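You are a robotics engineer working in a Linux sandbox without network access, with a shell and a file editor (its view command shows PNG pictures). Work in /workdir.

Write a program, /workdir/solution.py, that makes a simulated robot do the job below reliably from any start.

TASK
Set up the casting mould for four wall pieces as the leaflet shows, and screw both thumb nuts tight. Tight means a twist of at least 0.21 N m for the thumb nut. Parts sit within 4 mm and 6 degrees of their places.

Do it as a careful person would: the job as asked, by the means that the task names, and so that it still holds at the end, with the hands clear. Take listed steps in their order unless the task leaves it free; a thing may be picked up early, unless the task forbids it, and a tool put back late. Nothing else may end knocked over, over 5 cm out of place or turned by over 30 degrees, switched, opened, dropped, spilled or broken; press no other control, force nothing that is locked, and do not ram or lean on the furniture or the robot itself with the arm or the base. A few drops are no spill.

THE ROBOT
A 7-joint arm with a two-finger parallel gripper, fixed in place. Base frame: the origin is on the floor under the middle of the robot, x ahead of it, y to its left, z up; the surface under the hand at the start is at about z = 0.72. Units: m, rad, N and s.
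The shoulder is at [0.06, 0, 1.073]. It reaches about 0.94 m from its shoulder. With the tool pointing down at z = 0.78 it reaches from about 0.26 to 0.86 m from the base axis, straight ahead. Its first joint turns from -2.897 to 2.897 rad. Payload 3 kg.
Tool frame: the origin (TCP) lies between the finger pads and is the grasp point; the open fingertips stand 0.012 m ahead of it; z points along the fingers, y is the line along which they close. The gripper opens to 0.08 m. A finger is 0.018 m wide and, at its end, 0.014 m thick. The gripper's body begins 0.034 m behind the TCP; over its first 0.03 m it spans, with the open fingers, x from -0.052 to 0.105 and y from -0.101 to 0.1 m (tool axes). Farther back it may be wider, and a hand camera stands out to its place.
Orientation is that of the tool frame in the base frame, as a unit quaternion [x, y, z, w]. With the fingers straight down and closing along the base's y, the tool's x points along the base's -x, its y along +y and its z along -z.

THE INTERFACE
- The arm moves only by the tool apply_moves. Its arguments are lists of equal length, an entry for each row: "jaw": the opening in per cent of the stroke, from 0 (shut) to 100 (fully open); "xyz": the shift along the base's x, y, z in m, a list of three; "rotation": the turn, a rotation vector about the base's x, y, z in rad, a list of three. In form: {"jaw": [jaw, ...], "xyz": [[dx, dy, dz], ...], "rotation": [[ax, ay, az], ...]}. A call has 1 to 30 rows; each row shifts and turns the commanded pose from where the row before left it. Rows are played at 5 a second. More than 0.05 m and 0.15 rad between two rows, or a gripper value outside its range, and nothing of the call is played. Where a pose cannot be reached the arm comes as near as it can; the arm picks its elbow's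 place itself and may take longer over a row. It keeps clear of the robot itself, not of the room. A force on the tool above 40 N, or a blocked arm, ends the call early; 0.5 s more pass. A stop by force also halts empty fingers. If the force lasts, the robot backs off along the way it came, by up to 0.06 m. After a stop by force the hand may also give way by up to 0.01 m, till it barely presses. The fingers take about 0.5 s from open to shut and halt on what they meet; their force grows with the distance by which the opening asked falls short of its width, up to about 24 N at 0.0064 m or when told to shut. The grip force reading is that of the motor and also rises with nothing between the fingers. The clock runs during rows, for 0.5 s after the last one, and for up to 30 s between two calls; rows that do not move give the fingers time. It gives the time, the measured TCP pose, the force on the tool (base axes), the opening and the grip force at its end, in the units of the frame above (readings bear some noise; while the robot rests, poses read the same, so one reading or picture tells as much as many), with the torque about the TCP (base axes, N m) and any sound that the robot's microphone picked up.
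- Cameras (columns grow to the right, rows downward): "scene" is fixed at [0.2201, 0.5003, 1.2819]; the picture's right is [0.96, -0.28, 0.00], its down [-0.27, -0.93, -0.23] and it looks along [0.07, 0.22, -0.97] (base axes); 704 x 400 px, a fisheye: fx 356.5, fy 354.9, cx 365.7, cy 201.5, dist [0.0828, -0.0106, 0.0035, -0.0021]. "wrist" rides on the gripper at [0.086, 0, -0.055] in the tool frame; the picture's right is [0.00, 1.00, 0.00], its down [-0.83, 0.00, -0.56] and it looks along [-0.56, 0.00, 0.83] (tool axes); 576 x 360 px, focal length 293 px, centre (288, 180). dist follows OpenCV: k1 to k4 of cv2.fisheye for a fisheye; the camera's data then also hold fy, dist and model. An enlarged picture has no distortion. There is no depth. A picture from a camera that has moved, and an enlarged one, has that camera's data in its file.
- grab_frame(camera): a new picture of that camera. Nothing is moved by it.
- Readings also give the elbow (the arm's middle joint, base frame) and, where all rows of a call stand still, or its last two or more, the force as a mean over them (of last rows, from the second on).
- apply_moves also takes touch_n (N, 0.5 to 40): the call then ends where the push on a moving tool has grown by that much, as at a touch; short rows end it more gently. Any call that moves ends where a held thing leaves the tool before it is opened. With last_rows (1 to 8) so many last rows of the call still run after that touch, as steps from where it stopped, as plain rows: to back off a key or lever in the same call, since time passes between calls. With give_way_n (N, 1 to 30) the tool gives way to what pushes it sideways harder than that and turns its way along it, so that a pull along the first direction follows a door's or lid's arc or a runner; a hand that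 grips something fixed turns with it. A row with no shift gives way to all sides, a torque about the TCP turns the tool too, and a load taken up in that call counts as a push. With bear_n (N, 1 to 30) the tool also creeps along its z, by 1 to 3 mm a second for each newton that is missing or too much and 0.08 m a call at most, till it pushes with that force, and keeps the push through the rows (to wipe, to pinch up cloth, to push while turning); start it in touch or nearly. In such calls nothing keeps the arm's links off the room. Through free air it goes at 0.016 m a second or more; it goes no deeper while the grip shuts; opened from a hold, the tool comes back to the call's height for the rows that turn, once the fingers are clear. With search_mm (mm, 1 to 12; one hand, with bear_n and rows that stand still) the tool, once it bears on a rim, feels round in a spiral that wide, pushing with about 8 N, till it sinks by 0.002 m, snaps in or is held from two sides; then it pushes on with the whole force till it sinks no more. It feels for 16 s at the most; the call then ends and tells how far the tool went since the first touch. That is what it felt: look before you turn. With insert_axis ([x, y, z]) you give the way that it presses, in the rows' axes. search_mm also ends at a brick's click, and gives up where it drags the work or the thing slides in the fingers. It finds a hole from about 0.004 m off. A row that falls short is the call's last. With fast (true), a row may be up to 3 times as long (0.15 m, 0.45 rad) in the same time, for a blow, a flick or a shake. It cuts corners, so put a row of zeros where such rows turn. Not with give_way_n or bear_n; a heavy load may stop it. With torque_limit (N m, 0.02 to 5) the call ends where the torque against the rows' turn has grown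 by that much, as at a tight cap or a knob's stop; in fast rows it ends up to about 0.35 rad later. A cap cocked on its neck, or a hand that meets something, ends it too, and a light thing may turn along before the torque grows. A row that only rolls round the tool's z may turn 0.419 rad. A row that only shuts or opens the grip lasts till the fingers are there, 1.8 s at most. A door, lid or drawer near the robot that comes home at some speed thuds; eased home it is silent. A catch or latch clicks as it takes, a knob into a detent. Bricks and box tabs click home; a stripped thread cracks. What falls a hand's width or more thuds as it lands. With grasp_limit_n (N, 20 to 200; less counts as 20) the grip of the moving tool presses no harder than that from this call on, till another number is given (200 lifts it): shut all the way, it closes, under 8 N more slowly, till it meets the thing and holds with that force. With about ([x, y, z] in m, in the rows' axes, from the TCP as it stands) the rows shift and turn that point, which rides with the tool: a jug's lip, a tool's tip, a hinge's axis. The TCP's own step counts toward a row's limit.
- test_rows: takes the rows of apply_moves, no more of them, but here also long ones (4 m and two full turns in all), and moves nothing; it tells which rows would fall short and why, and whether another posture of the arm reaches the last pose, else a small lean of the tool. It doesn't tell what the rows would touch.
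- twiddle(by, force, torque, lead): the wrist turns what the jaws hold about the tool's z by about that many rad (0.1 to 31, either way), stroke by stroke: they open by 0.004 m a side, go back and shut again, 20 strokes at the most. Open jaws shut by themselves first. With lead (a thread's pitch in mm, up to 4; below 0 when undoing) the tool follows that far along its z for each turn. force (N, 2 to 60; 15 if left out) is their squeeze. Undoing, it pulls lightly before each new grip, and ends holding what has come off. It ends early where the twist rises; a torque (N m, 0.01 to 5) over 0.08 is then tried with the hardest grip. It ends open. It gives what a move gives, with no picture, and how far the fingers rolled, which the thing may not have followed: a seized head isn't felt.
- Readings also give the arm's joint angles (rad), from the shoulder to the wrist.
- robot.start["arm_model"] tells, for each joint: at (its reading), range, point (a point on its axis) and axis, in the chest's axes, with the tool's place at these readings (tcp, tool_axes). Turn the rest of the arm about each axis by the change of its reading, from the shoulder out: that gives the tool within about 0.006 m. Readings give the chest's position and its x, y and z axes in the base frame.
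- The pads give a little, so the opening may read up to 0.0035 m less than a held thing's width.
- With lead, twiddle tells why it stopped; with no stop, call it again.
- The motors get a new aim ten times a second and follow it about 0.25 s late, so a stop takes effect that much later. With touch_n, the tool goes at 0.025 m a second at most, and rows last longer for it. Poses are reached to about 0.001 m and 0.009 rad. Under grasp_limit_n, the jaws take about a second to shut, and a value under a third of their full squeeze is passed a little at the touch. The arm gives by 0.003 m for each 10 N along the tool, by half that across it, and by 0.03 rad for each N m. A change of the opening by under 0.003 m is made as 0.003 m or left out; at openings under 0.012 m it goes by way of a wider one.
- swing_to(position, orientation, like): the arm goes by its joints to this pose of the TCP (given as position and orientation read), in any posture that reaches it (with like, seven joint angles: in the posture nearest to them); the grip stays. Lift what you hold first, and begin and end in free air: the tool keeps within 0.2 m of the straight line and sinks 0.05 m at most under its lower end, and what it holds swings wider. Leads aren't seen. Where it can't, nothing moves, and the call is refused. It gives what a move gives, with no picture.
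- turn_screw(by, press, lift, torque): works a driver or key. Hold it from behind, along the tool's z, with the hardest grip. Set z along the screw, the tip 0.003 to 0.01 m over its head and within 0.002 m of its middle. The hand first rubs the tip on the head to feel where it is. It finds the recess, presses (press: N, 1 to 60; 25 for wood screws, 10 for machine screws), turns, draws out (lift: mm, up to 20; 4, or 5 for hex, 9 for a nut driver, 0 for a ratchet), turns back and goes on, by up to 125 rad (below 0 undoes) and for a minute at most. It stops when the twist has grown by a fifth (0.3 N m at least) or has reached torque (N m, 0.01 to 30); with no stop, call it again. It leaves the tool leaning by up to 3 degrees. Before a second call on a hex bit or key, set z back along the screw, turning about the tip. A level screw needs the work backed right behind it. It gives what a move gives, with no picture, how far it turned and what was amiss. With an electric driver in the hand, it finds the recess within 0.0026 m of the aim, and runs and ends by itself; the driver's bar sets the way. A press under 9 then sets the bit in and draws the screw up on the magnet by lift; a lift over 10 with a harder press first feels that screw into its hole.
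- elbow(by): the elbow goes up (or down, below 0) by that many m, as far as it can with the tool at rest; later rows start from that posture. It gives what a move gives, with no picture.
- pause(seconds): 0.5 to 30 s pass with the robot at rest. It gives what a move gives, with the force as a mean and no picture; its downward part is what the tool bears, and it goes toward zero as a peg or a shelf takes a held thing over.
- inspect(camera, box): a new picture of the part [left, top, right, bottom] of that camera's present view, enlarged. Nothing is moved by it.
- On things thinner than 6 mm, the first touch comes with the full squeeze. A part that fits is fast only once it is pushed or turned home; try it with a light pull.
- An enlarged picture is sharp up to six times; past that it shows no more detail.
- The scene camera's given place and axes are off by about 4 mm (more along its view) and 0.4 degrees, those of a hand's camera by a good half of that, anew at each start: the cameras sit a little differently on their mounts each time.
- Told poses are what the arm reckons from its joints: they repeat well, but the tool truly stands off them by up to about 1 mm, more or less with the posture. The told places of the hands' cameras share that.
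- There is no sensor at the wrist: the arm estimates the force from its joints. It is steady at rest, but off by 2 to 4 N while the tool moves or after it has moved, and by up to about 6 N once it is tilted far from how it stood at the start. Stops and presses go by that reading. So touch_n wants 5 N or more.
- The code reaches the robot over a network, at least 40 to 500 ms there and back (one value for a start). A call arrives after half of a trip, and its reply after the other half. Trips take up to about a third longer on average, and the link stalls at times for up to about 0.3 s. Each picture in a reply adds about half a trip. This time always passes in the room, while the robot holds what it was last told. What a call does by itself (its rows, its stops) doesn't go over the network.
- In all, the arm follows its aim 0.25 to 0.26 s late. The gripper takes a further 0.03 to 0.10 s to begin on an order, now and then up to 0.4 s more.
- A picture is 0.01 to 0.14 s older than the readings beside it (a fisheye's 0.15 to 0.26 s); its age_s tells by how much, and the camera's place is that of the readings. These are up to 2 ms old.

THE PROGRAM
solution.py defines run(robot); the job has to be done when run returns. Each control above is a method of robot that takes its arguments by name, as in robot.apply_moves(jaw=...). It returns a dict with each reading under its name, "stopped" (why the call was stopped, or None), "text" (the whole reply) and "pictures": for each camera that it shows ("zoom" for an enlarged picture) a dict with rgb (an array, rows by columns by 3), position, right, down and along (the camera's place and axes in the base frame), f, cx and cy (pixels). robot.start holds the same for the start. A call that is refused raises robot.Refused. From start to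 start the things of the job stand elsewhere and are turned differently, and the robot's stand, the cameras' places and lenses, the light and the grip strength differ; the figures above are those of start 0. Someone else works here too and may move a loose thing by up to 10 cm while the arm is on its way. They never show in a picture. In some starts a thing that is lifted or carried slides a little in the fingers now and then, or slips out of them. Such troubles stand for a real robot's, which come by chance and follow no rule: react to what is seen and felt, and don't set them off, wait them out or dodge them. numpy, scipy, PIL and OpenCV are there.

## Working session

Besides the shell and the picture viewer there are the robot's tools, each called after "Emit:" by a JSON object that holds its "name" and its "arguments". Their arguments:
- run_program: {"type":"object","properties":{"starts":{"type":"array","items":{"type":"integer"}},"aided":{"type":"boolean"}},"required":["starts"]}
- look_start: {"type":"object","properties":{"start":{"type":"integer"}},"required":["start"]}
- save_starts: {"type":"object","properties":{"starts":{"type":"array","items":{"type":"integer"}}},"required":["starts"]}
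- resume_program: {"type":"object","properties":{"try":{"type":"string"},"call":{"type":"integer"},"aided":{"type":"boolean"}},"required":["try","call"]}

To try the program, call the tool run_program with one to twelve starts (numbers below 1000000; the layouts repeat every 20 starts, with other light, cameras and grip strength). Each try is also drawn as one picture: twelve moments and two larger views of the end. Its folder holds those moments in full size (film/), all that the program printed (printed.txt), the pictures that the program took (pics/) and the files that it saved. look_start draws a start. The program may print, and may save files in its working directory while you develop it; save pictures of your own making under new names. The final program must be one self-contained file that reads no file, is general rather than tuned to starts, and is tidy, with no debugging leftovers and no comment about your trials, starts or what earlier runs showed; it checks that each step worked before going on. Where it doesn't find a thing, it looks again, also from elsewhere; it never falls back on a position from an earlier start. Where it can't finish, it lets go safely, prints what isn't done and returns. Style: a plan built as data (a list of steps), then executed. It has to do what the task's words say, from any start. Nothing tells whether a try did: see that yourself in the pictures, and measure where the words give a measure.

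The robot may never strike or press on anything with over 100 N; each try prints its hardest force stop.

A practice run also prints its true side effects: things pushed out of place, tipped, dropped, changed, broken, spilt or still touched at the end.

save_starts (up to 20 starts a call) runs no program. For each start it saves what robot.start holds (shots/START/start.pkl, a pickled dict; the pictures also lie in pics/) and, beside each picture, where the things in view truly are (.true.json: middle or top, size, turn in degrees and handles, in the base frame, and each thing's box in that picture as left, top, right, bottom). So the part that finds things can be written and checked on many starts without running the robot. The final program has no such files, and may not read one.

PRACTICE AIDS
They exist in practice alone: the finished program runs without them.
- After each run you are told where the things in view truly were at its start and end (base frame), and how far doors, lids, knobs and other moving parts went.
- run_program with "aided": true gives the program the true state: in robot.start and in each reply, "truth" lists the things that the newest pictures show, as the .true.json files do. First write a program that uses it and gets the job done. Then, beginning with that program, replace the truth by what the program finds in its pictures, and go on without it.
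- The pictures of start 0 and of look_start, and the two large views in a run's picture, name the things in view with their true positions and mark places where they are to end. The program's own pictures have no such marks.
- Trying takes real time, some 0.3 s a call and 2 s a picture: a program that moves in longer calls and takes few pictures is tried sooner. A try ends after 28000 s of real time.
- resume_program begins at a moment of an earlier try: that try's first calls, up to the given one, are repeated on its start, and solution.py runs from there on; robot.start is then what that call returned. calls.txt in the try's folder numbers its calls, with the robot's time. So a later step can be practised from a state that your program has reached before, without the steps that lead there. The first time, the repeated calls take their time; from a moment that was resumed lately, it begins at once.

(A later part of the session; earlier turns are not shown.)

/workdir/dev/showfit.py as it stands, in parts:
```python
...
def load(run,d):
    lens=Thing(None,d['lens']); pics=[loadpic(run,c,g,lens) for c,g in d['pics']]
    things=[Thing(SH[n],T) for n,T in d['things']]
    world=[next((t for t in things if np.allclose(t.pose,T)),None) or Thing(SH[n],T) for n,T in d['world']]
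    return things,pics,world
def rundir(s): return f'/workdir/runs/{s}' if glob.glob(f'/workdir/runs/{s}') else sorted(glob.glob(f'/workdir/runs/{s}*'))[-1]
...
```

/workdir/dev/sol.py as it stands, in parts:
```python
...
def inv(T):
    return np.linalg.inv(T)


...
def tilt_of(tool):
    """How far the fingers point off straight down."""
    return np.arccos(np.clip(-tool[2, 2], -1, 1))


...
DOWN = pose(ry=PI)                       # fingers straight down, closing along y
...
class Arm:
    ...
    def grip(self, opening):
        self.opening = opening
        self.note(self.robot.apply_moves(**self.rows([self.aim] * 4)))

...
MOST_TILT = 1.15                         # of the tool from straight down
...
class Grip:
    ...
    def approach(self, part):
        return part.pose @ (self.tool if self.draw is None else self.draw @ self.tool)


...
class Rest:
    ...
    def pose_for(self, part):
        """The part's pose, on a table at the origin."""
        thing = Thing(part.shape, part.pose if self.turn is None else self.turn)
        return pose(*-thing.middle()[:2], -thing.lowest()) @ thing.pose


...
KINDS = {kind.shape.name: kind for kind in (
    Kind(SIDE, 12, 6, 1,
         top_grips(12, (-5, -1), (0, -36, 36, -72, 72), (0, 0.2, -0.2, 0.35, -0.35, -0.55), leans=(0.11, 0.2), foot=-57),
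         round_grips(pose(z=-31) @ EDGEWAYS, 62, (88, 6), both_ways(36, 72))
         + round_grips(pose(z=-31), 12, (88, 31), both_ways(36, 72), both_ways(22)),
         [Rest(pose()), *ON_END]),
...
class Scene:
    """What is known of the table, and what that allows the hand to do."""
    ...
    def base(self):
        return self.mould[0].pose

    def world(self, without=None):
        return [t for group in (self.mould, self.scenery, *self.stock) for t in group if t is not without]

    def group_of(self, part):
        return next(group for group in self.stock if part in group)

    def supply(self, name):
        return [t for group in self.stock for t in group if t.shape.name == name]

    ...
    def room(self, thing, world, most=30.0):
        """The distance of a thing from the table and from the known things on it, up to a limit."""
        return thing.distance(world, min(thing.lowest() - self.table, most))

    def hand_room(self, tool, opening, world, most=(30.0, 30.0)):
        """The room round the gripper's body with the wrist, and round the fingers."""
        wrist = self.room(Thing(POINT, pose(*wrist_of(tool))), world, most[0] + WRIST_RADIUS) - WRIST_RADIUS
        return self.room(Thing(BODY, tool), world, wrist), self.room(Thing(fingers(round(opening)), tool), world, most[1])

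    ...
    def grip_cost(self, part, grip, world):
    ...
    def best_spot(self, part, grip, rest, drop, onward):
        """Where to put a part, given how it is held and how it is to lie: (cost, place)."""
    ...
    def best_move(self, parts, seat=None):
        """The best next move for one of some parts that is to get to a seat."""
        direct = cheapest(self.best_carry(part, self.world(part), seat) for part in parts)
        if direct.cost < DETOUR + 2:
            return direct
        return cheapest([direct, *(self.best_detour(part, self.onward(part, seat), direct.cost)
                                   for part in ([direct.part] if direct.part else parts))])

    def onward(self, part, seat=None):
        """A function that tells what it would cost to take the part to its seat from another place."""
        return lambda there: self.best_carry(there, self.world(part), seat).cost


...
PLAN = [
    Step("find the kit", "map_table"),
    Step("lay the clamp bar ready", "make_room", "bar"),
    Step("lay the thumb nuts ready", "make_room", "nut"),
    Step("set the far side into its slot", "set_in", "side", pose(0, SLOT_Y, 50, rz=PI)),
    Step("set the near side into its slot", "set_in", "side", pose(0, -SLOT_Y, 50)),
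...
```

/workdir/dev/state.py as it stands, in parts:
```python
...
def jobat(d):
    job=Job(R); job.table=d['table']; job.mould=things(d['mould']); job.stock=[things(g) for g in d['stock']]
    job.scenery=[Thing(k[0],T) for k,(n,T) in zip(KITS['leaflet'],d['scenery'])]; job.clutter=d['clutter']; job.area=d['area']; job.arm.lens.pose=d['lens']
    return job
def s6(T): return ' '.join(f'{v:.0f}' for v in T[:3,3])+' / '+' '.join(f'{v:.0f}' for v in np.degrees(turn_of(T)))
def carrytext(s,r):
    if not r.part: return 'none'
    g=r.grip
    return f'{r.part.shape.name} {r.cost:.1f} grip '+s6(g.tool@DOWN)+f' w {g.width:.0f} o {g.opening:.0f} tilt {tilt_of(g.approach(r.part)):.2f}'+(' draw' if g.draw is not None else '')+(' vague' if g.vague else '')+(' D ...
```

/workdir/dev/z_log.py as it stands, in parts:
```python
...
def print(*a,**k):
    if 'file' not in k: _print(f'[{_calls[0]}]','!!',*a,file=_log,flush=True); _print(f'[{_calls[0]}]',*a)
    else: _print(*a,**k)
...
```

```bash
cd /workdir; cat src/g_job.py; cat dev/t_dbg.py dev/t_chain.py dev/mk.sh dev/build.sh dev/z_inject.py
```

```text
# ---------------------------------------------------------------- the job

NUT_SET, NUT_TIGHT = 100.5, 92.0         # the nut's top over the base: on the stud's tip, and on the bar
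TORQUE = 0.3                             # N m
NUDGES = [(0, 0), (0, 0), (1, 0), (-1, 0), (0, 0.8), (0, -0.8)]   # of the aim, go by go, for a part that jams


class Job(Scout):
    """Carries the parts; the methods that take a step are the plan's actions."""

    def __init__(self, robot):
        super().__init__(robot)
        self.errand = Carry()            # what is being done with the held part
        self.fumbles = 0                 # how many goes have failed since it was taken

    # ---- choosing

    def next_carry(self, name, seat):
        """The best move for the next part of a kind; parts that lie about come first."""
        supply = self.supply(name)
        loose = [part for part in supply if len(self.group_of(part)) == 1]
        best = self.best_move(loose, seat)
        if best.cost < 45 or loose == supply or any(part.distance(self.mould, 1) < 1 for part in loose):
            return best
        return self.best_move(supply, seat)

    def checked(self, choose):
        """The first carry that a chooser gives and that the arm can really make."""
        self.untwist()
        for _ in range(8):
            errand = choose()
            if not errand.part or errand.cost > 50:
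                break
            stops = [errand.grip.approach(errand.part), errand.place @ errand.grip.tool][bool(self.held):]
            poses = [self.arm.aim]
            for stop in stops:
                poses += sum(self.route(poses[-1], stop), [])
                if not self.arm.can_follow(poses):
                    self.shunned.append((stop, 50))
                    break
            else:
                break
        return errand

    def future(self, name):
        """The table as it will be when the bar or the nuts are due."""
        scene = copy.copy(self)
        scene.stock = [group[:1] for group in self.stock]
        scene.mould = self.mould[:1] + [Thing(KINDS[step.part].shape, self.base @ step.seat)
                                        for step in PLAN if step.action == "set_in" and step.part != name]
        return scene

    # ---- taking and putting down

    def seize(self, errand):
        """Closes the fingers on a part."""
        part, grip, name = errand.part, errand.grip, errand.part.shape.name
        group, sighted = self.group_of(part), part.pose
        self.hints, self.target = [part.pose, errand.place], grip.approach(part)
        self.arm.opening = grip.opening
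        try:
            self.travel(way_up(self.target, 28))
        except Setback:
            if len(group) == 1:
                self.mislay(part, "can't be come at as it was seen")
            raise
        if not self.pinpoint(part):
            if len(group) > 1:
                self.sight(group)
            if near(part.pose, sighted, 4, 0.05):
                self.mislay(part, "is not where it was")
        if not near(part.pose, sighted, 8, 0.2):
            raise Setback(f"the {name} has moved")
        over = way_up(grip.approach(part), 22)
        self.go(over, 10)
        self.arm.settle(over)
        if self.arm.move(way_up(self.arm.aim, -22), 4, touch_n=10) and not near(self.arm.pose, grip.approach(part), 2, 1):
            self.shunned.append((self.target, 4))
            self.mislay(part, "can't be reached as it was seen")
        self.arm.grip(0)
        if self.arm.gap < EMPTY or abs(self.arm.gap - grip.width + 1.2) > 3.5 and not grip.vague:
            self.arm.grip(grip.opening)
            self.shunned.append((self.target, 4))
            self.mislay(part, "was missed by the fingers")
        self.remove(part)
        miss = inv(grip.approach(part)) @ self.arm.pose
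        self.held, self.errand, self.fumbles = part, errand, 0
        width = self.arm.gap + 1.2 if grip.vague else grip.width
        self.grip = Grip(grip.tool @ pose(miss[0, 3], 0, miss[2, 3], ry=turn_of(miss)[1]),
                         width, width + RELEASE_PLAY, vague=grip.vague)

    def take(self, errand):
        self.seize(errand)
        self.go(way_up(self.arm.aim, 25), 6)

    def feel(self, pictures):
        """Measures how the held part sits in the fingers. Tells whether it could."""
        part, tool, pivot = self.held, pictures[0].tool, self.grip.tool
        found = []
        for spans in (dict(y=(1, 0.5)), dict(x=(6, 1), y=(0.7, 0.7), z=(6, 1), ry=(0.12, 0.02)),
                      dict(x=(18, 2), z=(14, 2), ry=(0.6, 0.04))):
            part.pose = tool @ inv(pivot)
            scan([part], pictures, [part], pivot, **spans)
            score = fit([part], pictures, [part], (3, 1, 3, 0.005, 0.08, 0.01), pivot=pivot)
            found.append((score - 0.02 * len(found), part.pose))
        score, part.pose = max(found, key=first)
        if score > 0.35:
            self.grip = replace(self.grip, tool=inv(part.pose) @ tool)
        return score > 0.35

    def let_go(self):
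        part, self.held = self.held, None
        part.pose = self.arm.pose @ inv(self.grip.tool)
        self.arm.grip(self.grip.opening)
        return part

    def retreat(self, part, distance):
        """Draws the opened fingers off a part, and at least over its top."""
        distance = max(distance, part.extent[1, 2] + 25 - self.arm.pose[2, 3])
        if self.arm.move(way_up(self.arm.aim, distance), 10):
            self.mislay(part, "may have been brushed by the hand")

    def put_down(self):
        """Lays the held part on the table, as its errand says."""
        place, rest = self.errand.place, self.errand.rest
        self.target = place @ self.grip.tool
        self.travel(raised(self.target, 75))
        known = not self.grip.vague and self.feel(self.arm.look(self.held.points()))
        goal = raised(place, self.release_height(place, self.grip, self.world(), 12) + 0.5) @ self.grip.tool
        self.go(raised(goal, 35), 8, touch_n=12)
        self.arm.move(goal, 3, touch_n=10)
        self.check_move()
        short = (self.arm.pose - goal)[2, 3] > 3
        if short and known and self.fumbles < len(NUDGES) + 2:
            self.balk(f"the {self.held.shape.name} doesn't get down to the table")
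        part = self.let_go()
        self.hints = [place]
        self.retreat(part, 60)
        if short or rest.topples or not known:
            self.tumbles.append(rest)
            self.mislay(part, "has to be looked at again")
        part.pose = KINDS[part.shape.name].righted(place)
        self.stock.append([part])

    def lay_aside(self, onward):
        """Puts the held part down wherever its grip allows; onward tells what it costs to take it from there."""
        self.errand = self.checked(lambda: self.best_detour(self.held, onward, np.inf, self.grip))
        if not self.errand.part:
            raise Trouble(f"there is no room to put the {self.held.shape.name} down")
        self.put_down()

    def fetch(self, step):
        """Ends with a part in the fingers, held so that it can be set in."""
        seat = self.base @ step.seat
        if self.held and (self.errand.rest or self.fumbles >= len(NUDGES)):
            self.lay_aside(self.onward(self.held, seat))
        for _ in range(4):
            if self.held:
                return
            errand = self.checked(lambda: self.next_carry(step.part, seat))
            if not errand.part:
                raise Trouble(f"there is no way to take a {step.part} to its seat")
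            self.take(errand)
            if errand.rest:
                self.put_down()
        if not self.held:
            raise Setback(f"the {step.part} doesn't come to lie handily")

    # ---- setting in

    def align(self, step):
        """Brings the held part right over its seat. Returns its place in the base's frame."""
        kind = KINDS[step.part]
        cost, place = self.best_place(kind, self.base @ step.seat, self.grip, self.world())
        if cost == np.inf:
            self.refuse("can't be set in as it is held")
        seat, self.target = inv(self.base) @ place, place @ self.grip.tool
        goal = raised(self.target, kind.entry + 14)
        if near(self.arm.aim, goal, 60, 0.3):
            self.go(raised(self.arm.aim, max(0, (goal - self.arm.aim)[2, 3])), 8)
            self.go(goal, 8)
        else:
            self.travel(goal)
        for _ in range(4):
            pictures, world = self.arm.look(self.held.points()), self.world() + [self.held]
            if not self.feel(pictures):
                raise Setback(f"the {step.part} doesn't look right in the fingers")
            scan(self.mould, pictures[:1], world, x=(3, 1), y=(3, 1))
            if fit(self.mould, pictures, world, (1.5, 1.5, 1, 0.002, 0.002, 0.006)) < 0.45:
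                raise Setback("the mould doesn't look as it should")
            if self.best_place(kind, self.base @ step.seat, self.grip, self.world())[0] == np.inf:
                self.refuse("has turned too far in the fingers")
            goal = self.base @ pose(*NUDGES[self.fumbles], kind.entry + 7) @ seat @ self.grip.tool
            close = near(raised(goal, (self.arm.pose - goal)[2, 3]), self.arm.pose, 2.5, 0.03)
            self.go(goal, 6)
            self.arm.settle(goal)
            if close:
                return seat
        raise Setback(f"the {step.part} doesn't come to rest over its seat")

    def refuse(self, why):
        """Has the held part laid aside and taken anew."""
        self.fumbles = len(NUDGES)
        raise Setback(f"the {self.held.shape.name} {why}")

    def lower(self, seat, height, step):
        """Lowers the held part till it touches or is this high over its seat. Returns how far it fell short."""
        goal = raised(self.base @ seat, height) @ self.grip.tool
        for _ in range(2):
            stopped = self.arm.move(raised(self.arm.aim, (goal - self.arm.pose)[2, 3]), step, touch_n=10)
            self.check_move()
            short = (self.arm.pose - goal)[2, 3]
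            if not stopped or short < 1.5:
                break
        return short

    def start_thread(self):
        """Turns the held nut on the stud's tip under a light push. Tells whether it then holds against a pull."""
        axis, angle = pose(*self.held.pose[:3, 3]), np.clip(roll_of(self.arm.aim) + 2.6, 0.5, 2.4)
        self.arm.follow([axis @ pose(rz=-a) @ inv(axis) @ self.arm.aim for a in np.linspace(0, angle, 18)],
                        bear_n=5, torque_limit=0.2)
        before = self.arm.pose
        self.go(raised(self.arm.aim, 4), 2)
        return (self.arm.pose - before)[2, 3] < 1.2

    def offset_from_seat(self, part, seat):
        """Looks at a part in the mould. Returns its pose relative to its seat, or None if it isn't there."""
        part.pose = self.base @ seat
        world = self.world() + [part]
        pictures = self.arm.look(part.points())
        fit(self.mould, pictures, world, (1.5, 1.5, 1, 0.002, 0.002, 0.006))
        part.pose = raised(self.base @ seat, 12)
        scan([part], pictures, world, y=(1, 1), z=(14, 1), rz=(0.24 * (part.shape is NUT), 0.08))
        if fit([part], pictures, world, (0.1, 0.5, 3, 0.01, 0.02, 0.2 if part.shape is NUT else 0.02)) < 0.4:
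            return None
        return inv(self.base @ seat) @ part.pose

    def found_on(self, step, distance, angle):
        """A part of the supply that lies on the step's seat already, and its place in the base's frame."""
        for part, place in itertools.product(self.supply(step.part), KINDS[step.part].places(step.seat)):
            if near(part.pose, self.base @ place, distance, angle):
                return part, place
        return None, None

    def back_off(self):
        """Gets the hand clear after a go that has failed."""
        self.fumbles += 1
        if self.arm.aim[2, 3] < self.table + 220:
            self.arm.move(way_up(self.arm.aim, 40), 8)

    def give_up(self):
        """Leaves the hand empty and clear of everything."""
        for _ in range(3):
            if self.held:
                with contextlib.suppress(Setback, Trouble):
                    self.back_off()
                    self.lay_aside(lambda part: 0)
        if self.held:
            self.arm.move(raised(self.arm.aim, self.table - self.held.lowest()), 3, touch_n=10)
            self.let_go()
        self.rise(250)

    # ---- the plan's actions

    def map_table(self, step):
        self.survey()

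    def make_room(self, step):
        """Lays a part elsewhere if that is easier now than when the mould stands."""
        if self.held:
            self.lay_aside(self.future(step.part).onward(self.held))
        for part in self.supply(step.part):
            future = self.future(step.part)
            later = future.best_move([part])
            limit = later.cost + 1.5 * bool(later.rest)
            errand = self.checked(lambda: self.best_detour(part, future.onward(part), limit))
            if errand.part:
                self.take(errand)
                self.put_down()

    def set_in(self, step):
        """Fetches a part, sets it into the mould and sees that it sits."""
        part, seat = self.found_on(step, 2.5, 0.05)
        if not part:
            self.fetch(step)
            seat = self.align(step)
            height = self.release_height(self.base @ seat, self.grip, self.world(), KINDS[step.part].slack) + 0.3
            if self.lower(seat, height, 3) > 2:
                self.balk(f"the {step.part} doesn't go in")
            part = self.let_go()
            self.hints = [self.base @ seat]
            self.retreat(part, 55 - height)
            offset = self.offset_from_seat(part, seat)
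            if offset is None or not near(offset, np.eye(4), 3, 0.06):
                self.mislay(part, "doesn't sit")
        self.remove(part)
        part.pose = self.base @ seat
        self.mould.append(part)

    def screw_on(self, step):
        """Fetches a nut, sets it on its stud and screws it tight."""
        nut, seat = self.found_on(step, 10, 0.3)
        if nut and norm((nut.pose - self.base @ seat)[:2, 3]) < 2.5:
            nut.pose = pose(*(self.base @ seat)[:2, 3], nut.pose[2, 3], rz=yaw_of(nut.pose))
            errand = self.best_carry(nut, self.world(nut), nut.pose)
            if not errand.part:
                raise Trouble("there is no way to take hold of the nut on its stud")
            self.seize(errand)
        else:
            self.fetch(step)
            seat = self.align(step)
            if norm(self.grip.tool[:2, 3]) > 4 or tilt_of(self.grip.tool) > 0.12:
                self.refuse("is not held straight")
            if self.lower(seat, 0, 1.5) > 3 or not self.start_thread():
                self.balk("the nut doesn't catch on its stud")
        nut = self.let_go()
        stud = np.r_[(self.base @ seat)[:2, 3], nut.pose[2, 3] - 1.5]
        self.arm.settle(tool_pose(stud, yaw_of(self.arm.pose @ DOWN)))
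        self.hints = [self.base @ seat]
        for _ in range(6):
            tight = "rose to the torque" in self.arm.twiddle(by=25, force=20, torque=TORQUE, lead=1.25)["text"]
            if tight or self.arm.gap < 25:
                break
        self.retreat(nut, 40)
        offset = self.offset_from_seat(nut, raised(seat, NUT_TIGHT - NUT_SET))
        if not tight or offset is None or norm(offset[:3, 3]) > 2.5:
            self.mislay(nut, "doesn't sit tight on the bar")
        self.mould.append(nut)

    def withdraw(self, step):
        """Takes the hand away, and sees from there that the mould is whole."""
        whole = np.concatenate([part.points() for part in self.mould])
        pictures = self.view(self.vantage(self.base[:3, 3] + [0, 0, 50], 320), whole)
        if self.clearance(self.arm.pose) < 25:
            raise Setback("the hand is not clear")
        if fit(self.mould, pictures, self.world(), (1.5, 1.5, 1, 0.002, 0.002, 0.006)) < 0.45:
            raise Setback("the mould doesn't look as it should")


@dataclass(frozen=True, eq=False)
class Step:
    words: str
    action: str
    part: str = ""
    seat: np.ndarray = None              # in the base's frame


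PLAN = [
    Step("find the kit", "map_table"),
    Step("lay the clamp bar ready", "make_room", "bar"),
    Step("lay the thumb nuts ready", "make_room", "nut"),
    Step("set the far side into its slot", "set_in", "side", pose(0, SLOT_Y, 50, rz=PI)),
    Step("set the near side into its slot", "set_in", "side", pose(0, -SLOT_Y, 50)),
    *(Step(f"set plate {n} into its grooves", "set_in", "plate", pose(x, 0, 50) @ ACROSS)
      for n, x in enumerate((0, -36, 36, -72, 72), 1)),
    *(Step(f"hang cage {n} in its notches", "set_in", "cage", pose(x, 0, 64) @ ACROSS)
      for n, x in enumerate((-54, -18, 18, 54), 1)),
    Step("lay the clamp bar on the studs", "set_in", "bar", pose(0, 0, 76)),
    Step("screw the left thumb nut tight", "screw_on", "nut", pose(-STUD_X, 0, NUT_SET)),
    Step("screw the right thumb nut tight", "screw_on", "nut", pose(STUD_X, 0, NUT_SET)),
    Step("take the hand away", "withdraw"),
]
GOES = 24


def perform(job, step):
    job.shunned, job.tumbles = [], []
    for _ in range(GOES):
        try:
            job.recover()
            return getattr(job, step.action)(step)
        except Setback as setback:
            print(f"{step.words}: {setback}")
            job.back_off()
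    raise Trouble(f"{GOES} goes have failed")


def run(robot):
    job = Job(robot)
    for number, step in enumerate(PLAN):
        try:
            perform(job, step)
        except (Trouble, robot.Refused) as trouble:
            job.give_up()
            print(f"Stopped, as {trouble}. Not done: {'; '.join(s.words for s in PLAN[number:])}.")
            return
    print("The mould is set up and both thumb nuts are tight.")
from state import *
import time
def planstate(name,call): return jobat([h for h in pickle.load(open(rundir(name)+'/hunts.pkl','rb')) if h['kind']=='plan' and h['call']>=call][0])
if __name__=='__main__':
    job=planstate(sys.argv[1],int(sys.argv[2])); name=sys.argv[3]
    seat=job.base@[s for s in PLAN if s.part==name and s.seat is not None][0].seat
    for part in job.supply(name):
        if len(job.group_of(part))>1: continue
        print('part',s6(inv(job.base)@part.pose),'room',job.room(part,job.world(part)))
        kind=KINDS[name]; w=job.world(part); n=0; ok=[]
        for g in kind.grips+kind.other_grips:
            tool=g.approach(part)
            if tilt_of(tool)<MOST_TILT:
                n+=1; ok.append((job.grip_cost(part,g,w),-min(job.hand_room(tool,g.opening,w+[part])),g))
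        ok.sort(key=lambda o:o[:2]); print(n,'grips,',sum(o[0]<np.inf for o in ok),'feasible')
        for c,r,g in ok[:4]: print('  ',round(c,1),s6(g.tool@DOWN),g.width,g.opening,f'tilt {tilt_of(g.approach(part)):.2f}',np.round(job.hand_room(g.approach(part),g.opening,w+[part]),1))
        _bs=lambda *a:Scene.best_spot(job,*a)
        def bs(part,grip,rest,drop,onward):
            r=_bs(part,grip,rest,drop,onward); print('   spot',s6(grip.tool@DOWN),'rest',rest.price,round(drop),round(r[0],1)); return r
        job.best_spot=bs; t=time.time(); print(carrytext(job,job.best_move([part],seat)),time.time()-t)
from t_dbg import *
job=planstate(sys.argv[1],int(sys.argv[2])); name=sys.argv[3]
seat=job.base@[s for s in PLAN if s.part==name and s.seat is not None][0].seat
part=[p for p in job.supply(name) if len(job.group_of(p))==1][0]
for _ in range(4):
    r=job.best_move([part],seat); print(carrytext(job,r))
    if not r.rest: break
    part.pose=KINDS[name].righted(r.place)
#!/bin/sh
# mk.sh            : logging build;   mk.sh SEED 'dict(side=..)' : with drop injection
cd /workdir; dev/build.sh; cat dev/sol.py dev/z_log.py > solution.py
if [ -n "$1" ]; then echo "SEED=$1; CHANCE=$2" >> solution.py; cat dev/z_inject.py >> solution.py; fi
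python -c "import sys; sys.path.insert(0,'dev'); import sol"
#!/bin/sh
cd /workdir; cat src/[a-y]_*.py > ${1:-dev/sol.py}

# ======== development: let parts fall on purpose
_rng=[None]; _fuse=[None]; _left=[4]
_seize=Job.seize
def _sz(s,errand):
    _seize(s,errand)
    if _rng[0] is None: _rng[0]=np.random.default_rng(int(abs(s.base[0,3])*1e3)+SEED)
    r=_rng[0]; _fuse[0]=None
    if _left[0] and r.random()<CHANCE[errand.part.shape.name]:
        _fuse[0]=r.uniform(12,150) if r.random()<0.75 else r.uniform(150,450)
Job.seize=_sz
_follow=Arm.follow
def _fl(s,poses,**o):
    job=_job[0]
    if job.held and _fuse[0] is not None and not o:
        way=np.r_[0,np.cumsum([norm((b-a)[:3,3]) for a,b in zip(poses,poses[1:])])]
        if way[-1]>_fuse[0]:
            k=int(np.searchsorted(way,_fuse[0])); _fuse[0]=None; _left[0]-=1
            rows=s.rows(poses[:k+1]+[poses[k]]); rows['jaw'][-1]=min(100,(job.grip.width+5)/0.8)
            s.note(s.robot.apply_moves(**rows)); s.aim=s.pose; _w('INJECT',job.held.shape.name,'tool over table',round(s.pose[2,3]-job.table))
            s.opening=job.grip.width+5; _follow(s,line(s.aim,way_up(s.aim,12),6)); s.grip(0)
            return 'the held thing left the tool'
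        _fuse[0]-=way[-1]
    return _follow(s,poses,**o)
Arm.follow=_fl
```

```bash
cd /workdir/dev; for a in "125 345 cage" "131 440 cage"; do set -- $a; echo "== $a"; tail -25 ../runs/025_start$1/log.txt | cut -c1-220; done
```

```text
== 125 345 cage
[335]     apply_moves 6  t746.1 [0.6174, 0.4659, 0.8132] F [1.4, 0.6, -2.6] gap 0.011 q1 1.147 
[336]     apply_moves 16  t750.1 [0.4213, 0.5248, 0.8735] F [-0.2, 0.6, -1.9] gap 0.011 q1 1.539 
[337]     apply_moves 4 {'touch_n': 12} t751.8 [0.4219, 0.5247, 0.8622] F [0.6, -0.3, -0.8] gap 0.011 q1 1.527 
[339]   fit feel cage 1 0.93 at 421.4 524.9 863.6 / 0.0 -0.6 -135.0 d 0.4 -0.2 0.3 / 0.2 -0.1 0.1
[339]   fit feel cage 1 0.93 at 421.4 524.9 863.6 / 0.0 -0.6 -135.0 d -0.6 -0.2 -0.7 / 0.2 -0.1 0.1
[339]   fit feel cage 1 0.93 at 421.4 524.9 863.6 / 0.0 -0.6 -135.0 d 0.4 -0.2 0.3 / 0.2 -0.1 0.1
[339]   feel cage True grip -0.2 0.2 -1.5 / -0.1 0.3 179.9 (0.5s)
[339]   fit align base 10 0.85 at 409.1 537.4 740.6 / -0.1 -0.1 -45.0 d 0.0 0.1 -0.0 / 0.0 0.0 0.0
[340]     apply_moves 3  t755.1 [0.4211, 0.5244, 0.8553] F [1.6, 0.1, 0.1] gap 0.011 q1 1.522 
[341]     apply_moves 2  t756.5 [0.422, 0.5252, 0.8554] F [0.4, -0.7, 0.1] gap 0.011 q1 1.517 
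[342]     apply_moves 2  t757.7 [0.422, 0.5251, 0.8551] F [0.7, -0.2, 0.4] gap 0.011 q1 1.515 
[343]     apply_moves 2  t759.0 [0.4227, 0.5246, 0.8554] F [-0.2, 1.0, 0.7] gap 0.011 q1 1.511 
[343]   settle -0.3 -0.8 -0.2 / -0.1 0.0 -0.1 (0.0s)
[344]     apply_moves 18 {'touch_n': 10} t763.5 [0.4224, 0.5254, 0.8039] F [1.2, 0.3, -0.4] gap 0.011 q1 1.478 
[344]   lower height 1.3 short -0.6 (0.0s)
[345]     apply_moves 3  t765.1 [0.4225, 0.5254, 0.8039] F [1.1, 0.4, -0.1] gap 0.018 q1 1.478 
[346]     apply_moves 7  t767.3 [0.4226, 0.5245, 0.8572] F [2.0, 0.7, -1.7] gap 0.018 q1 1.511 
[348]   fit offset_from_seat base 10 0.87 at 409.4 537.3 740.5 / -0.0 -0.1 -45.0 d 0.3 0.1 -0.1 / 0.0 0.1 0.0
[348]   fit offset_from_seat cage 1 0.96 at 422.2 524.5 806.0 / -1.2 -0.5 -135.1 d -0.1 0.1 -0.5 / -0.0 -1.0 -0.0
[348]   offset_from_seat -0.1 0.2 1.5 / -0.0 -1.0 -0.0 (0.8s)
[348] STEP hang cage 4 in its notches
[348]   checked none (37.8s)
[349]     apply_moves 6  t800.2 [0.4227, 0.5247, 0.9695] F [0.4, 0.1, -0.5] gap 0.018 q1 1.588 
[349] !! Stopped, as there is no way to take a cage to its seat. Not done: hang cage 4 in its notches; lay the clamp bar on the studs; screw the left thumb nut tight; screw the right thumb nut tight; take the hand away.
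[349] real 1053.1176178455353 cpu 249.718704788
== 131 440 cage
[426]     apply_moves 2  t926.1 [0.3911, 0.367, 0.7563] F [1.6, 1.5, -1.1] gap 0.0339 q1 0.946 
[426]   settle 0.1 0.0 -0.1 / -0.2 0.0 -0.1 (0.0s)
[427]     apply_moves 7 {'touch_n': 10} t928.4 [0.3908, 0.3669, 0.7343] F [-0.2, 0.3, 0.9] gap 0.0339 q1 0.932 
[428]     apply_moves 3  t930.2 [0.3907, 0.3668, 0.7342] F [-0.3, 0.3, 0.9] gap 0.0213 q1 0.932 
[429]     apply_moves 6  t932.3 [0.3914, 0.3672, 0.7597] F [0.3, 1.0, -0.7] gap 0.0213 q1 0.946 
[430]     apply_moves 30  t939.2 [0.3311, 0.3581, 0.8243] F [0.9, 1.5, 4.2] gap 0.0213 q1 1.002 
[431]     apply_moves 2  t940.4 [0.3313, 0.3582, 0.8099] F [0.5, 1.5, 2.5] gap 0.0213 q1 0.995 
[433]   fit feel cage 1 0.80 at 338.2 324.4 802.2 / -52.9 -91.4 90.4 d -0.5 -0.6 -0.1 / 0.6 -0.2 0.6
[433]   fit feel cage 1 0.80 at 338.2 324.4 802.2 / -52.9 -91.4 90.4 d -0.5 -0.6 -0.1 / 0.6 -0.2 0.6
[433]   fit feel cage 1 0.66 at 338.3 324.3 802.5 / -54.2 -91.6 91.3 d -0.3 0.4 -0.2 / 0.2 -0.5 -0.3
[433]   feel cage True grip 33.3 -7.8 -10.9 / 89.4 -0.3 -0.6 (0.9s)
[434]     apply_moves 6 {'touch_n': 12} t945.1 [0.3302, 0.358, 0.7703] F [-0.2, 2.5, 2.6] gap 0.0213 q1 0.965 
[435]     apply_moves 13 {'touch_n': 10} t948.6 [0.3303, 0.3575, 0.7356] F [2.3, 1.3, 2.9] gap 0.0213 q1 0.935 
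[436]     apply_moves 3  t950.3 [0.3301, 0.3575, 0.7356] F [1.7, 2.0, 1.7] gap 0.0283 q1 0.935 
[437]     apply_moves 8  t952.8 [0.3289, 0.3571, 0.7951] F [0.8, 0.6, -0.5] gap 0.0283 q1 0.979 
[437] !! hang cage 4 in its notches: the cage has to be looked at again
[438]     apply_moves 7  t955.2 [0.3275, 0.3564, 0.8353] F [1.7, 2.2, -2.0] gap 0.0283 q1 0.988 
[439]     apply_moves 4  t956.8 [0.3274, 0.3567, 0.9094] F [1.8, 0.5, 0.6] gap 0.0283 q1 0.979 
[440]     apply_moves 14  t961.0 [0.3928, 0.3349, 0.972] F [-0.8, 2.7, -1.2] gap 0.0801 q1 0.923 
[443]     apply_moves 18  t966.7 [0.3588, 0.3095, 0.9719] F [2.0, 3.0, 1.4] gap 0.0801 q1 0.82 
[446]     apply_moves 15  t971.9 [0.3341, 0.3309, 0.9723] F [2.5, 0.1, 0.7] gap 0.0801 q1 0.764 
[448]   recognise cage reach 150 credit 6.77 336.9 324.2 726.0 / 81.9 -47.2 -46.1 (8.5s)
[448]   checked none (69.0s)
[448] !! Stopped, as there is no way to take a cage to its seat. Not done: hang cage 4 in its notches; lay the clamp bar on the studs; screw the left thumb nut tight; screw the right thumb nut tight; take the hand away.
[448] real 1180.2888267040253 cpu 272.594906019
```

```bash
cd /workdir/dev; cat state.py; cat lg.py; ls ../runs | tail -15; ls ../runs/025_start125
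```

```text
from showfit import *
class R:
    start={'orientation':[0,1,0,0],'position':[0.4,0.1,1.0],'finger_gap':0.08,'joint angles':[0.2]*7}
def jobfrom(name):
    run=rundir(name); D=pickle.load(open(run+'/fits.pkl','rb'))
    d=[d for d in D if d['who']=='discover'][0]
    _,pics,w=load(run,d); job=Job(R); job.arm.lens=pics[0].lens
    job.mould=w[:1]; job.table=job.base[2,3]-20; job.find_leaflet(pics)
    for n in ("plate","cage","side","bar","nut","nut"): job.stock.append(job.discover(kit(n),pics))
    job.find_clutter(pics)
    return job,pics
def things(L):
    out=[Thing(SH[n],T) for n,T in L]
    return out
def state(job):
    tw=lambda w:[(t.shape.name,t.pose) for t in w]
    return dict(table=job.table,mould=tw(job.mould),stock=[tw(g) for g in job.stock],scenery=tw(job.scenery),clutter=job.clutter,area=job.area,lens=job.arm.lens.pose)
def jobat(d):
    job=Job(R); job.table=d['table']; job.mould=things(d['mould']); job.stock=[things(g) for g in d['stock']]
    job.scenery=[Thing(k[0],T) for k,(n,T) in zip(KITS['leaflet'],d['scenery'])]; job.clutter=d['clutter']; job.area=d['area']; job.arm.lens.pose=d['lens']
    return job
def s6(T): return ' '.join(f'{v:.0f}' for v in T[:3,3])+' / '+' '.join(f'{v:.0f}' for v in np.degrees(turn_of(T)))
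def carrytext(s,r):
    if not r.part: return 'none'
    g=r.grip
    return f'{r.part.shape.name} {r.cost:.1f} grip '+s6(g.tool@DOWN)+f' w {g.width:.0f} o {g.opening:.0f} tilt {tilt_of(g.approach(r.part)):.2f}'+(' draw' if g.draw is not None else '')+(' vague' if g.vague else '')+(' DETOUR '+s6(inv(s.base)@r.place)+(' topples' if r.rest.topples else '') if r.rest else '')
import re,sys
run,a,b=sys.argv[1],int(sys.argv[2]),int(sys.argv[3]); skip='test_rows every|settle|gap 0.08 |gap 0.079|gap 0.080'+''.join('|'+s for s in sys.argv[4:])
for l in open(f'/workdir/runs/{run}/log.txt'):
    m=re.match(r'\[(\d+)\]',l)
    if m and a<=int(m[1])<=b and not re.search(skip,l):
        l=re.sub(r' +',' ',l.strip()).replace('apply_moves','am').replace('the force on the tool changed by as much as was asked','TOUCH'); l=re.sub(r'; the commanded pose.*| \|? ?stops so far.*','',l); print(re.sub(r' t\d+\.\d+| q1 \S+','',l)[:235])
024_start121
024_start122
024_start123
025_start124
025_start125
025_start126
025_start127
025_start128
025_start129
025_start130
025_start131
025_start132
025_start133
025_start134
025_start135
calls.txt
film
film.png
fits.pkl
hunts.pkl
log.txt
pics
printed.txt
solution.py
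```

```bash
cd /workdir/dev; grep -E "INJECT|!!|recognise|checked|STEP" ../runs/025_start125/log.txt | cut -c1-200 | tail -32; python t_dbg.py 025_start125 345 cage
```

```text
[43] STEP set the far side into its slot
[45]   checked side 1.56 from -315.3 5.5 47.0 / 0.0 -0.0 26.0 grip 0.0 0.0 -5.0 / 0.0 -0.0 0.0 w 12 open 24 tilt 0.00 (1.4s)
[66] STEP set the near side into its slot
[68]   checked side 3.99 from -335.7 48.9 47.2 / -0.0 -0.2 -154.0 grip 0.0 0.0 -5.0 / 0.0 -0.0 180.0 w 12 open 47 tilt 0.20 draw (0.8s)
[90] STEP set plate 1 into its grooves
[92]   checked plate 2.22 from -200.0 -133.6 34.5 / -0.0 -0.2 -89.2 grip 0.0 0.0 -3.0 / 0.0 -0.0 180.0 w 10 open 22 tilt 0.00 (3.4s)
[111] STEP set plate 2 into its grooves
[113]   checked plate 2.24 from -243.2 -135.1 34.6 / 0.1 0.1 -89.0 grip 0.0 0.0 -3.0 / 0.0 -0.0 180.0 w 10 open 22 tilt 0.00 (3.1s)
[131] STEP set plate 3 into its grooves
[133]   checked plate 2.23 from -287.1 -135.7 35.4 / 0.0 0.1 -89.0 grip 0.0 0.0 -3.0 / 0.0 -0.0 180.0 w 10 open 22 tilt 0.00 (2.4s)
[152] STEP set plate 4 into its grooves
[154]   checked plate 1.84 from -331.0 -136.2 34.7 / 0.1 0.1 -89.1 grip 0.0 0.0 -3.0 / 0.0 -0.0 180.0 w 10 open 22 tilt 0.00 (0.6s)
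[177] STEP set plate 5 into its grooves
[179]   checked plate 2.29 from -374.8 -137.8 36.5 / -0.1 0.2 -89.0 grip 0.0 0.0 -3.0 / 0.0 -0.0 0.0 w 10 open 22 tilt 0.00 (0.4s)
[205] STEP hang cage 1 in its notches
[207]   checked cage 0.26 from 323.7 27.5 48.0 / 0.2 0.1 -118.8 grip 0.0 0.0 -0.5 / 0.0 -0.0 180.0 w 12 open 24 tilt 0.00 (0.2s)
[217] INJECT cage tool over table 142
[219] !! hang cage 1 in its notches: the cage has slipped out
[229]   recognise cage reach 150 credit 6.10 653.3 341.0 783.6 / 10.2 -75.6 -147.1 (8.4s)
[231]   checked cage 28.77 from 311.5 33.5 43.7 / 32.6 -55.8 -108.5 grip -0.1 2.6 -10.4 / -0.3 81.7 159.2 w 27 open 34 tilt 0.00 vague DETOUR 51.3 -151.9 13.3 / 26.3 -62.5 -121.6 topples (10.7s)
[246] !! hang cage 1 in its notches: the cage has to be looked at again
[258]   recognise cage reach 150 credit 4.06 339.7 442.1 720.7 / -0.1 180.0 0.6 (9.3s)
[267]   recognise cage reach 150 credit 3.81 339.6 441.9 720.5 / 0.2 -180.0 0.2 (9.5s)
[269]   checked cage 0.26 from 281.2 50.5 48.3 / 0.2 0.1 -118.8 grip 0.0 0.0 -0.5 / 0.0 -0.0 180.0 w 12 open 24 tilt 0.00 (32.1s)
[290] !! hang cage 1 in its notches: the cage doesn't go in
[302] STEP hang cage 2 in its notches
[304]   checked cage 0.27 from 239.2 73.3 47.1 / -0.1 0.3 -119.0 grip 0.0 0.0 -0.5 / 0.0 -0.0 180.0 w 12 open 24 tilt 0.00 (35.1s)
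[325] STEP hang cage 3 in its notches
[327]   checked cage 0.27 from 197.4 97.8 46.9 / -0.2 0.1 -118.9 grip 0.0 0.0 -0.5 / 0.0 -0.0 180.0 w 12 open 24 tilt 0.00 (37.2s)
[348] STEP hang cage 4 in its notches
[348]   checked none (37.8s)
[349] !! Stopped, as there is no way to take a cage to its seat. Not done: hang cage 4 in its notches; lay the clamp bar on the studs; screw the left thumb nut tight; screw the right thumb nut tight; 
part 18 -117 -20 / 69 -166 0 room 0.5077143459346871
2488 grips, 242 feasible
   1.1 36 0 -17 / -174 0 -47 12 24 tilt 0.52 [13.8  2.5]
   1.1 38 0 -20 / -174 0 -47 12 24 tilt 0.52 [16.6  5.1]
   1.2 32 0 -16 / -174 0 -47 12 24 tilt 0.52 [11.1  1.6]
   1.2 34 0 -19 / -174 0 -47 12 24 tilt 0.52 [13.1  5. ]
   spot 36 0 -17 / -174 0 -47 rest 1 0 inf
   spot 38 0 -20 / -174 0 -47 rest 1 0 inf
none 39.82909870147705
```

```bash
cd /workdir/dev; grep -E "INJECT|!!|recognise|checked|STEP" ../runs/025_start131/log.txt | cut -c1-200 | tail -22; python t_dbg.py 025_start131 447 cage
```

```text
[262] !! set plate 5 into its grooves: the plate has slipped out
[274]   recognise plate reach 150 credit 3.00 93.7 674.5 726.1 / 159.8 53.2 5.8 (8.6s)
[276]   checked plate 2.27 from -379.9 -125.1 35.3 / -9.9 -8.7 81.6 grip 0.0 0.0 -3.0 / 0.0 -0.0 180.0 w 10 open 22 tilt 0.21 (0.4s)
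[295] STEP hang cage 1 in its notches
[297]   checked cage 0.20 from 346.1 44.4 47.1 / -0.1 -0.0 -83.0 grip 0.0 0.0 -0.5 / 0.0 -0.0 180.0 w 12 open 24 tilt 0.00 (0.9s)
[317] STEP hang cage 2 in its notches
[319]   checked cage 0.20 from 298.1 38.3 47.8 / -0.1 -0.0 -83.1 grip 0.0 0.0 -0.5 / 0.0 -0.0 180.0 w 12 open 24 tilt 0.00 (0.8s)
[342] STEP hang cage 3 in its notches
[344]   checked cage 0.19 from 250.1 32.5 47.9 / -0.1 -0.1 -83.1 grip 0.0 0.0 -0.5 / 0.0 -0.0 180.0 w 12 open 24 tilt 0.00 (0.7s)
[365] STEP hang cage 4 in its notches
[367]   checked cage 1.51 from 202.8 26.7 48.3 / 0.0 -0.1 -83.1 grip 0.0 0.0 -0.5 / 0.0 -0.0 180.0 w 12 open 28 tilt 0.08 draw (0.8s)
[379] INJECT cage tool over table 190
[381] !! hang cage 4 in its notches: the cage has slipped out
[391]   recognise cage reach 150 credit 5.57 544.2 408.8 742.3 / 84.3 -30.4 -64.3 (8.3s)
[393]   checked cage 29.23 from 136.8 4.5 2.2 / 84.6 3.9 -28.3 grip 32.8 16.3 -9.7 / 19.6 -109.3 -122.3 w 22 open 29 tilt 0.00 vague DETOUR 33.4 -158.9 1.8 / 66.9 -79.3 -108.8 topples (52.0s)
[406] !! hang cage 4 in its notches: the cage has to be looked at again
[417]   recognise cage reach 150 credit 6.49 355.9 368.7 725.4 / -90.6 -12.5 11.4 (9.3s)
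[419]   checked cage 26.26 from 32.1 -157.1 -14.7 / -81.8 -48.0 46.1 grip 33.5 -8.0 -11.0 / 90.0 -0.0 -0.0 w 22 open 34 tilt 0.02 DETOUR 51.0 -201.3 -14.0 / -15.2 -120.6 117.9 topples (12.0s)
[437] !! hang cage 4 in its notches: the cage has to be looked at again
[448]   recognise cage reach 150 credit 6.77 336.9 324.2 726.0 / 81.9 -47.2 -46.1 (8.5s)
[448]   checked none (69.0s)
[448] !! Stopped, as there is no way to take a cage to its seat. Not done: hang cage 4 in its notches; lay the clamp bar on the studs; screw the left thumb nut tight; screw the right thumb nut tight; 
part 50 -202 -14 / 91 -12 -11 room 0.2683189404812083
2104 grips, 245 feasible
   0.5 -34 8 -11 / 0 127 127 22 34 tilt 0.02 [30.   1.8]
   0.6 -38 8 -11 / 0 127 127 22 34 tilt 0.02 [30.   1.9]
   0.7 -34 11 -11 / 0 127 127 22 34 tilt 0.02 [30.   1.8]
   0.8 -36 11 -11 / 16 -119 -119 22 34 tilt 0.26 [28.3  1.8]
   spot -36 12 -11 / 30 -110 -110 rest 1 0 inf
   spot -32 12 -11 / 30 -110 -110 rest 1 0 inf
   spot 39 10 -11 / -85 35 -35 rest 1 0 inf
   spot 37 12 -11 / -88 24 -24 rest 1 0 inf
none 73.27621269226074
```

```bash
cd /workdir/dev; cat > t_dbg.py <<'EOF'
from state import *
import time
def planstate(name,call): return jobat([h for h in pickle.load(open(rundir(name)+'/hunts.pkl','rb')) if h['kind']=='plan' and h['call']>=call][0])
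def nextseat(job,name):
    n=sum(t.shape.name==name for t in job.mould)
    return job.base@[s for s in PLAN if s.part==name and s.seat is not None][n].seat
if __name__=='__main__':
    job=planstate(sys.argv[1],int(sys.argv[2])); name=sys.argv[3]
    seat=nextseat(job,name)
    for part in job.supply(name):
        if len(job.group_of(part))>1: continue
        print('part',s6(inv(job.base)@part.pose),'room',job.room(part,job.world(part)))
        kind=KINDS[name]; w=job.world(part); n=0; ok=[]
        for g in kind.grips+kind.other_grips:
            tool=g.approach(part)
            if tilt_of(tool)<MOST_TILT:
                n+=1; ok.append((job.grip_cost(part,g,w),-min(job.hand_room(tool,g.opening,w+[part])),g))
        ok.sort(key=lambda o:o[:2]); print(n,'grips,',sum(o[0]<np.inf for o in ok),'feasible')
        for c,r,g in ok[:4]: print('  ',round(c,1),s6(g.tool@DOWN),g.width,g.opening,f'tilt {tilt_of(g.approach(part)):.2f}',np.round(job.hand_room(g.approach(part),g.opening,w+[part]),1))
        _bs=lambda *a:Scene.best_spot(job,*a)
        def bs(part,grip,rest,drop,onward):
            log=[]
            def ow(t):
                c=onward(t); log.append(round(c,1)); return c
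            r=_bs(part,grip,rest,drop,ow); print('   spot',s6(grip.tool@DOWN),'rest',rest.price,round(drop),round(r[0],1),'tilt there %.2f'%tilt_of(rest.pose_for(part)@grip.tool),'onward',log); return r
        job.best_spot=bs; t=time.time(); print(carrytext(job,job.best_move([part],seat)),time.time()-t)
EOF
sed -i 's/^seat=.*/seat=nextseat(job,name)/' t_chain.py
python t_dbg.py 025_start125 345 cage & python t_dbg.py 025_start131 447 cage > /tmp/o2; wait; cat /tmp/o2
```

```text
part 18 -117 -20 / 69 -166 0 room 0.5077143459346871
2488 grips, 242 feasible
   1.1 36 0 -17 / -174 0 -47 12 24 tilt 0.52 [13.8  2.5]
   1.1 38 0 -20 / -174 0 -47 12 24 tilt 0.52 [16.6  5.1]
   1.2 32 0 -16 / -174 0 -47 12 24 tilt 0.52 [11.1  1.6]
   1.2 34 0 -19 / -174 0 -47 12 24 tilt 0.52 [13.1  5. ]
   spot 36 0 -17 / -174 0 -47 rest 1 0 inf tilt there 1.05 onward [inf, inf, inf, inf, inf, inf, inf, inf]
   spot 38 0 -20 / -174 0 -47 rest 1 0 inf tilt there 1.05 onward [inf, inf, inf, inf, inf, inf, inf, inf]
none 35.831008434295654
part 50 -202 -14 / 91 -12 -11 room 0.2683189404812083
2104 grips, 245 feasible
   0.5 -34 8 -11 / 0 127 127 22 34 tilt 0.02 [30.   1.8]
   0.6 -38 8 -11 / 0 127 127 22 34 tilt 0.02 [30.   1.9]
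   0.7 -34 11 -11 / 0 127 127 22 34 tilt 0.02 [30.   1.8]
   0.8 -36 11 -11 / 16 -119 -119 22 34 tilt 0.26 [28.3  1.8]
   spot -36 12 -11 / 30 -110 -110 rest 1 0 inf tilt there 1.05 onward [inf, inf, inf, inf, inf, inf, inf, inf]
   spot -32 12 -11 / 30 -110 -110 rest 1 0 inf tilt there 1.05 onward [inf, inf, inf, inf, inf, inf, inf, inf]
   spot 39 10 -11 / -85 35 -35 rest 1 0 inf tilt there 0.79 onward [inf, inf, inf, inf, inf, inf, inf, inf]
   spot 37 12 -11 / -88 24 -24 rest 1 0 inf tilt there 1.05 onward [inf, inf, inf, inf, inf, inf, inf, inf]
none 72.81256580352783
```

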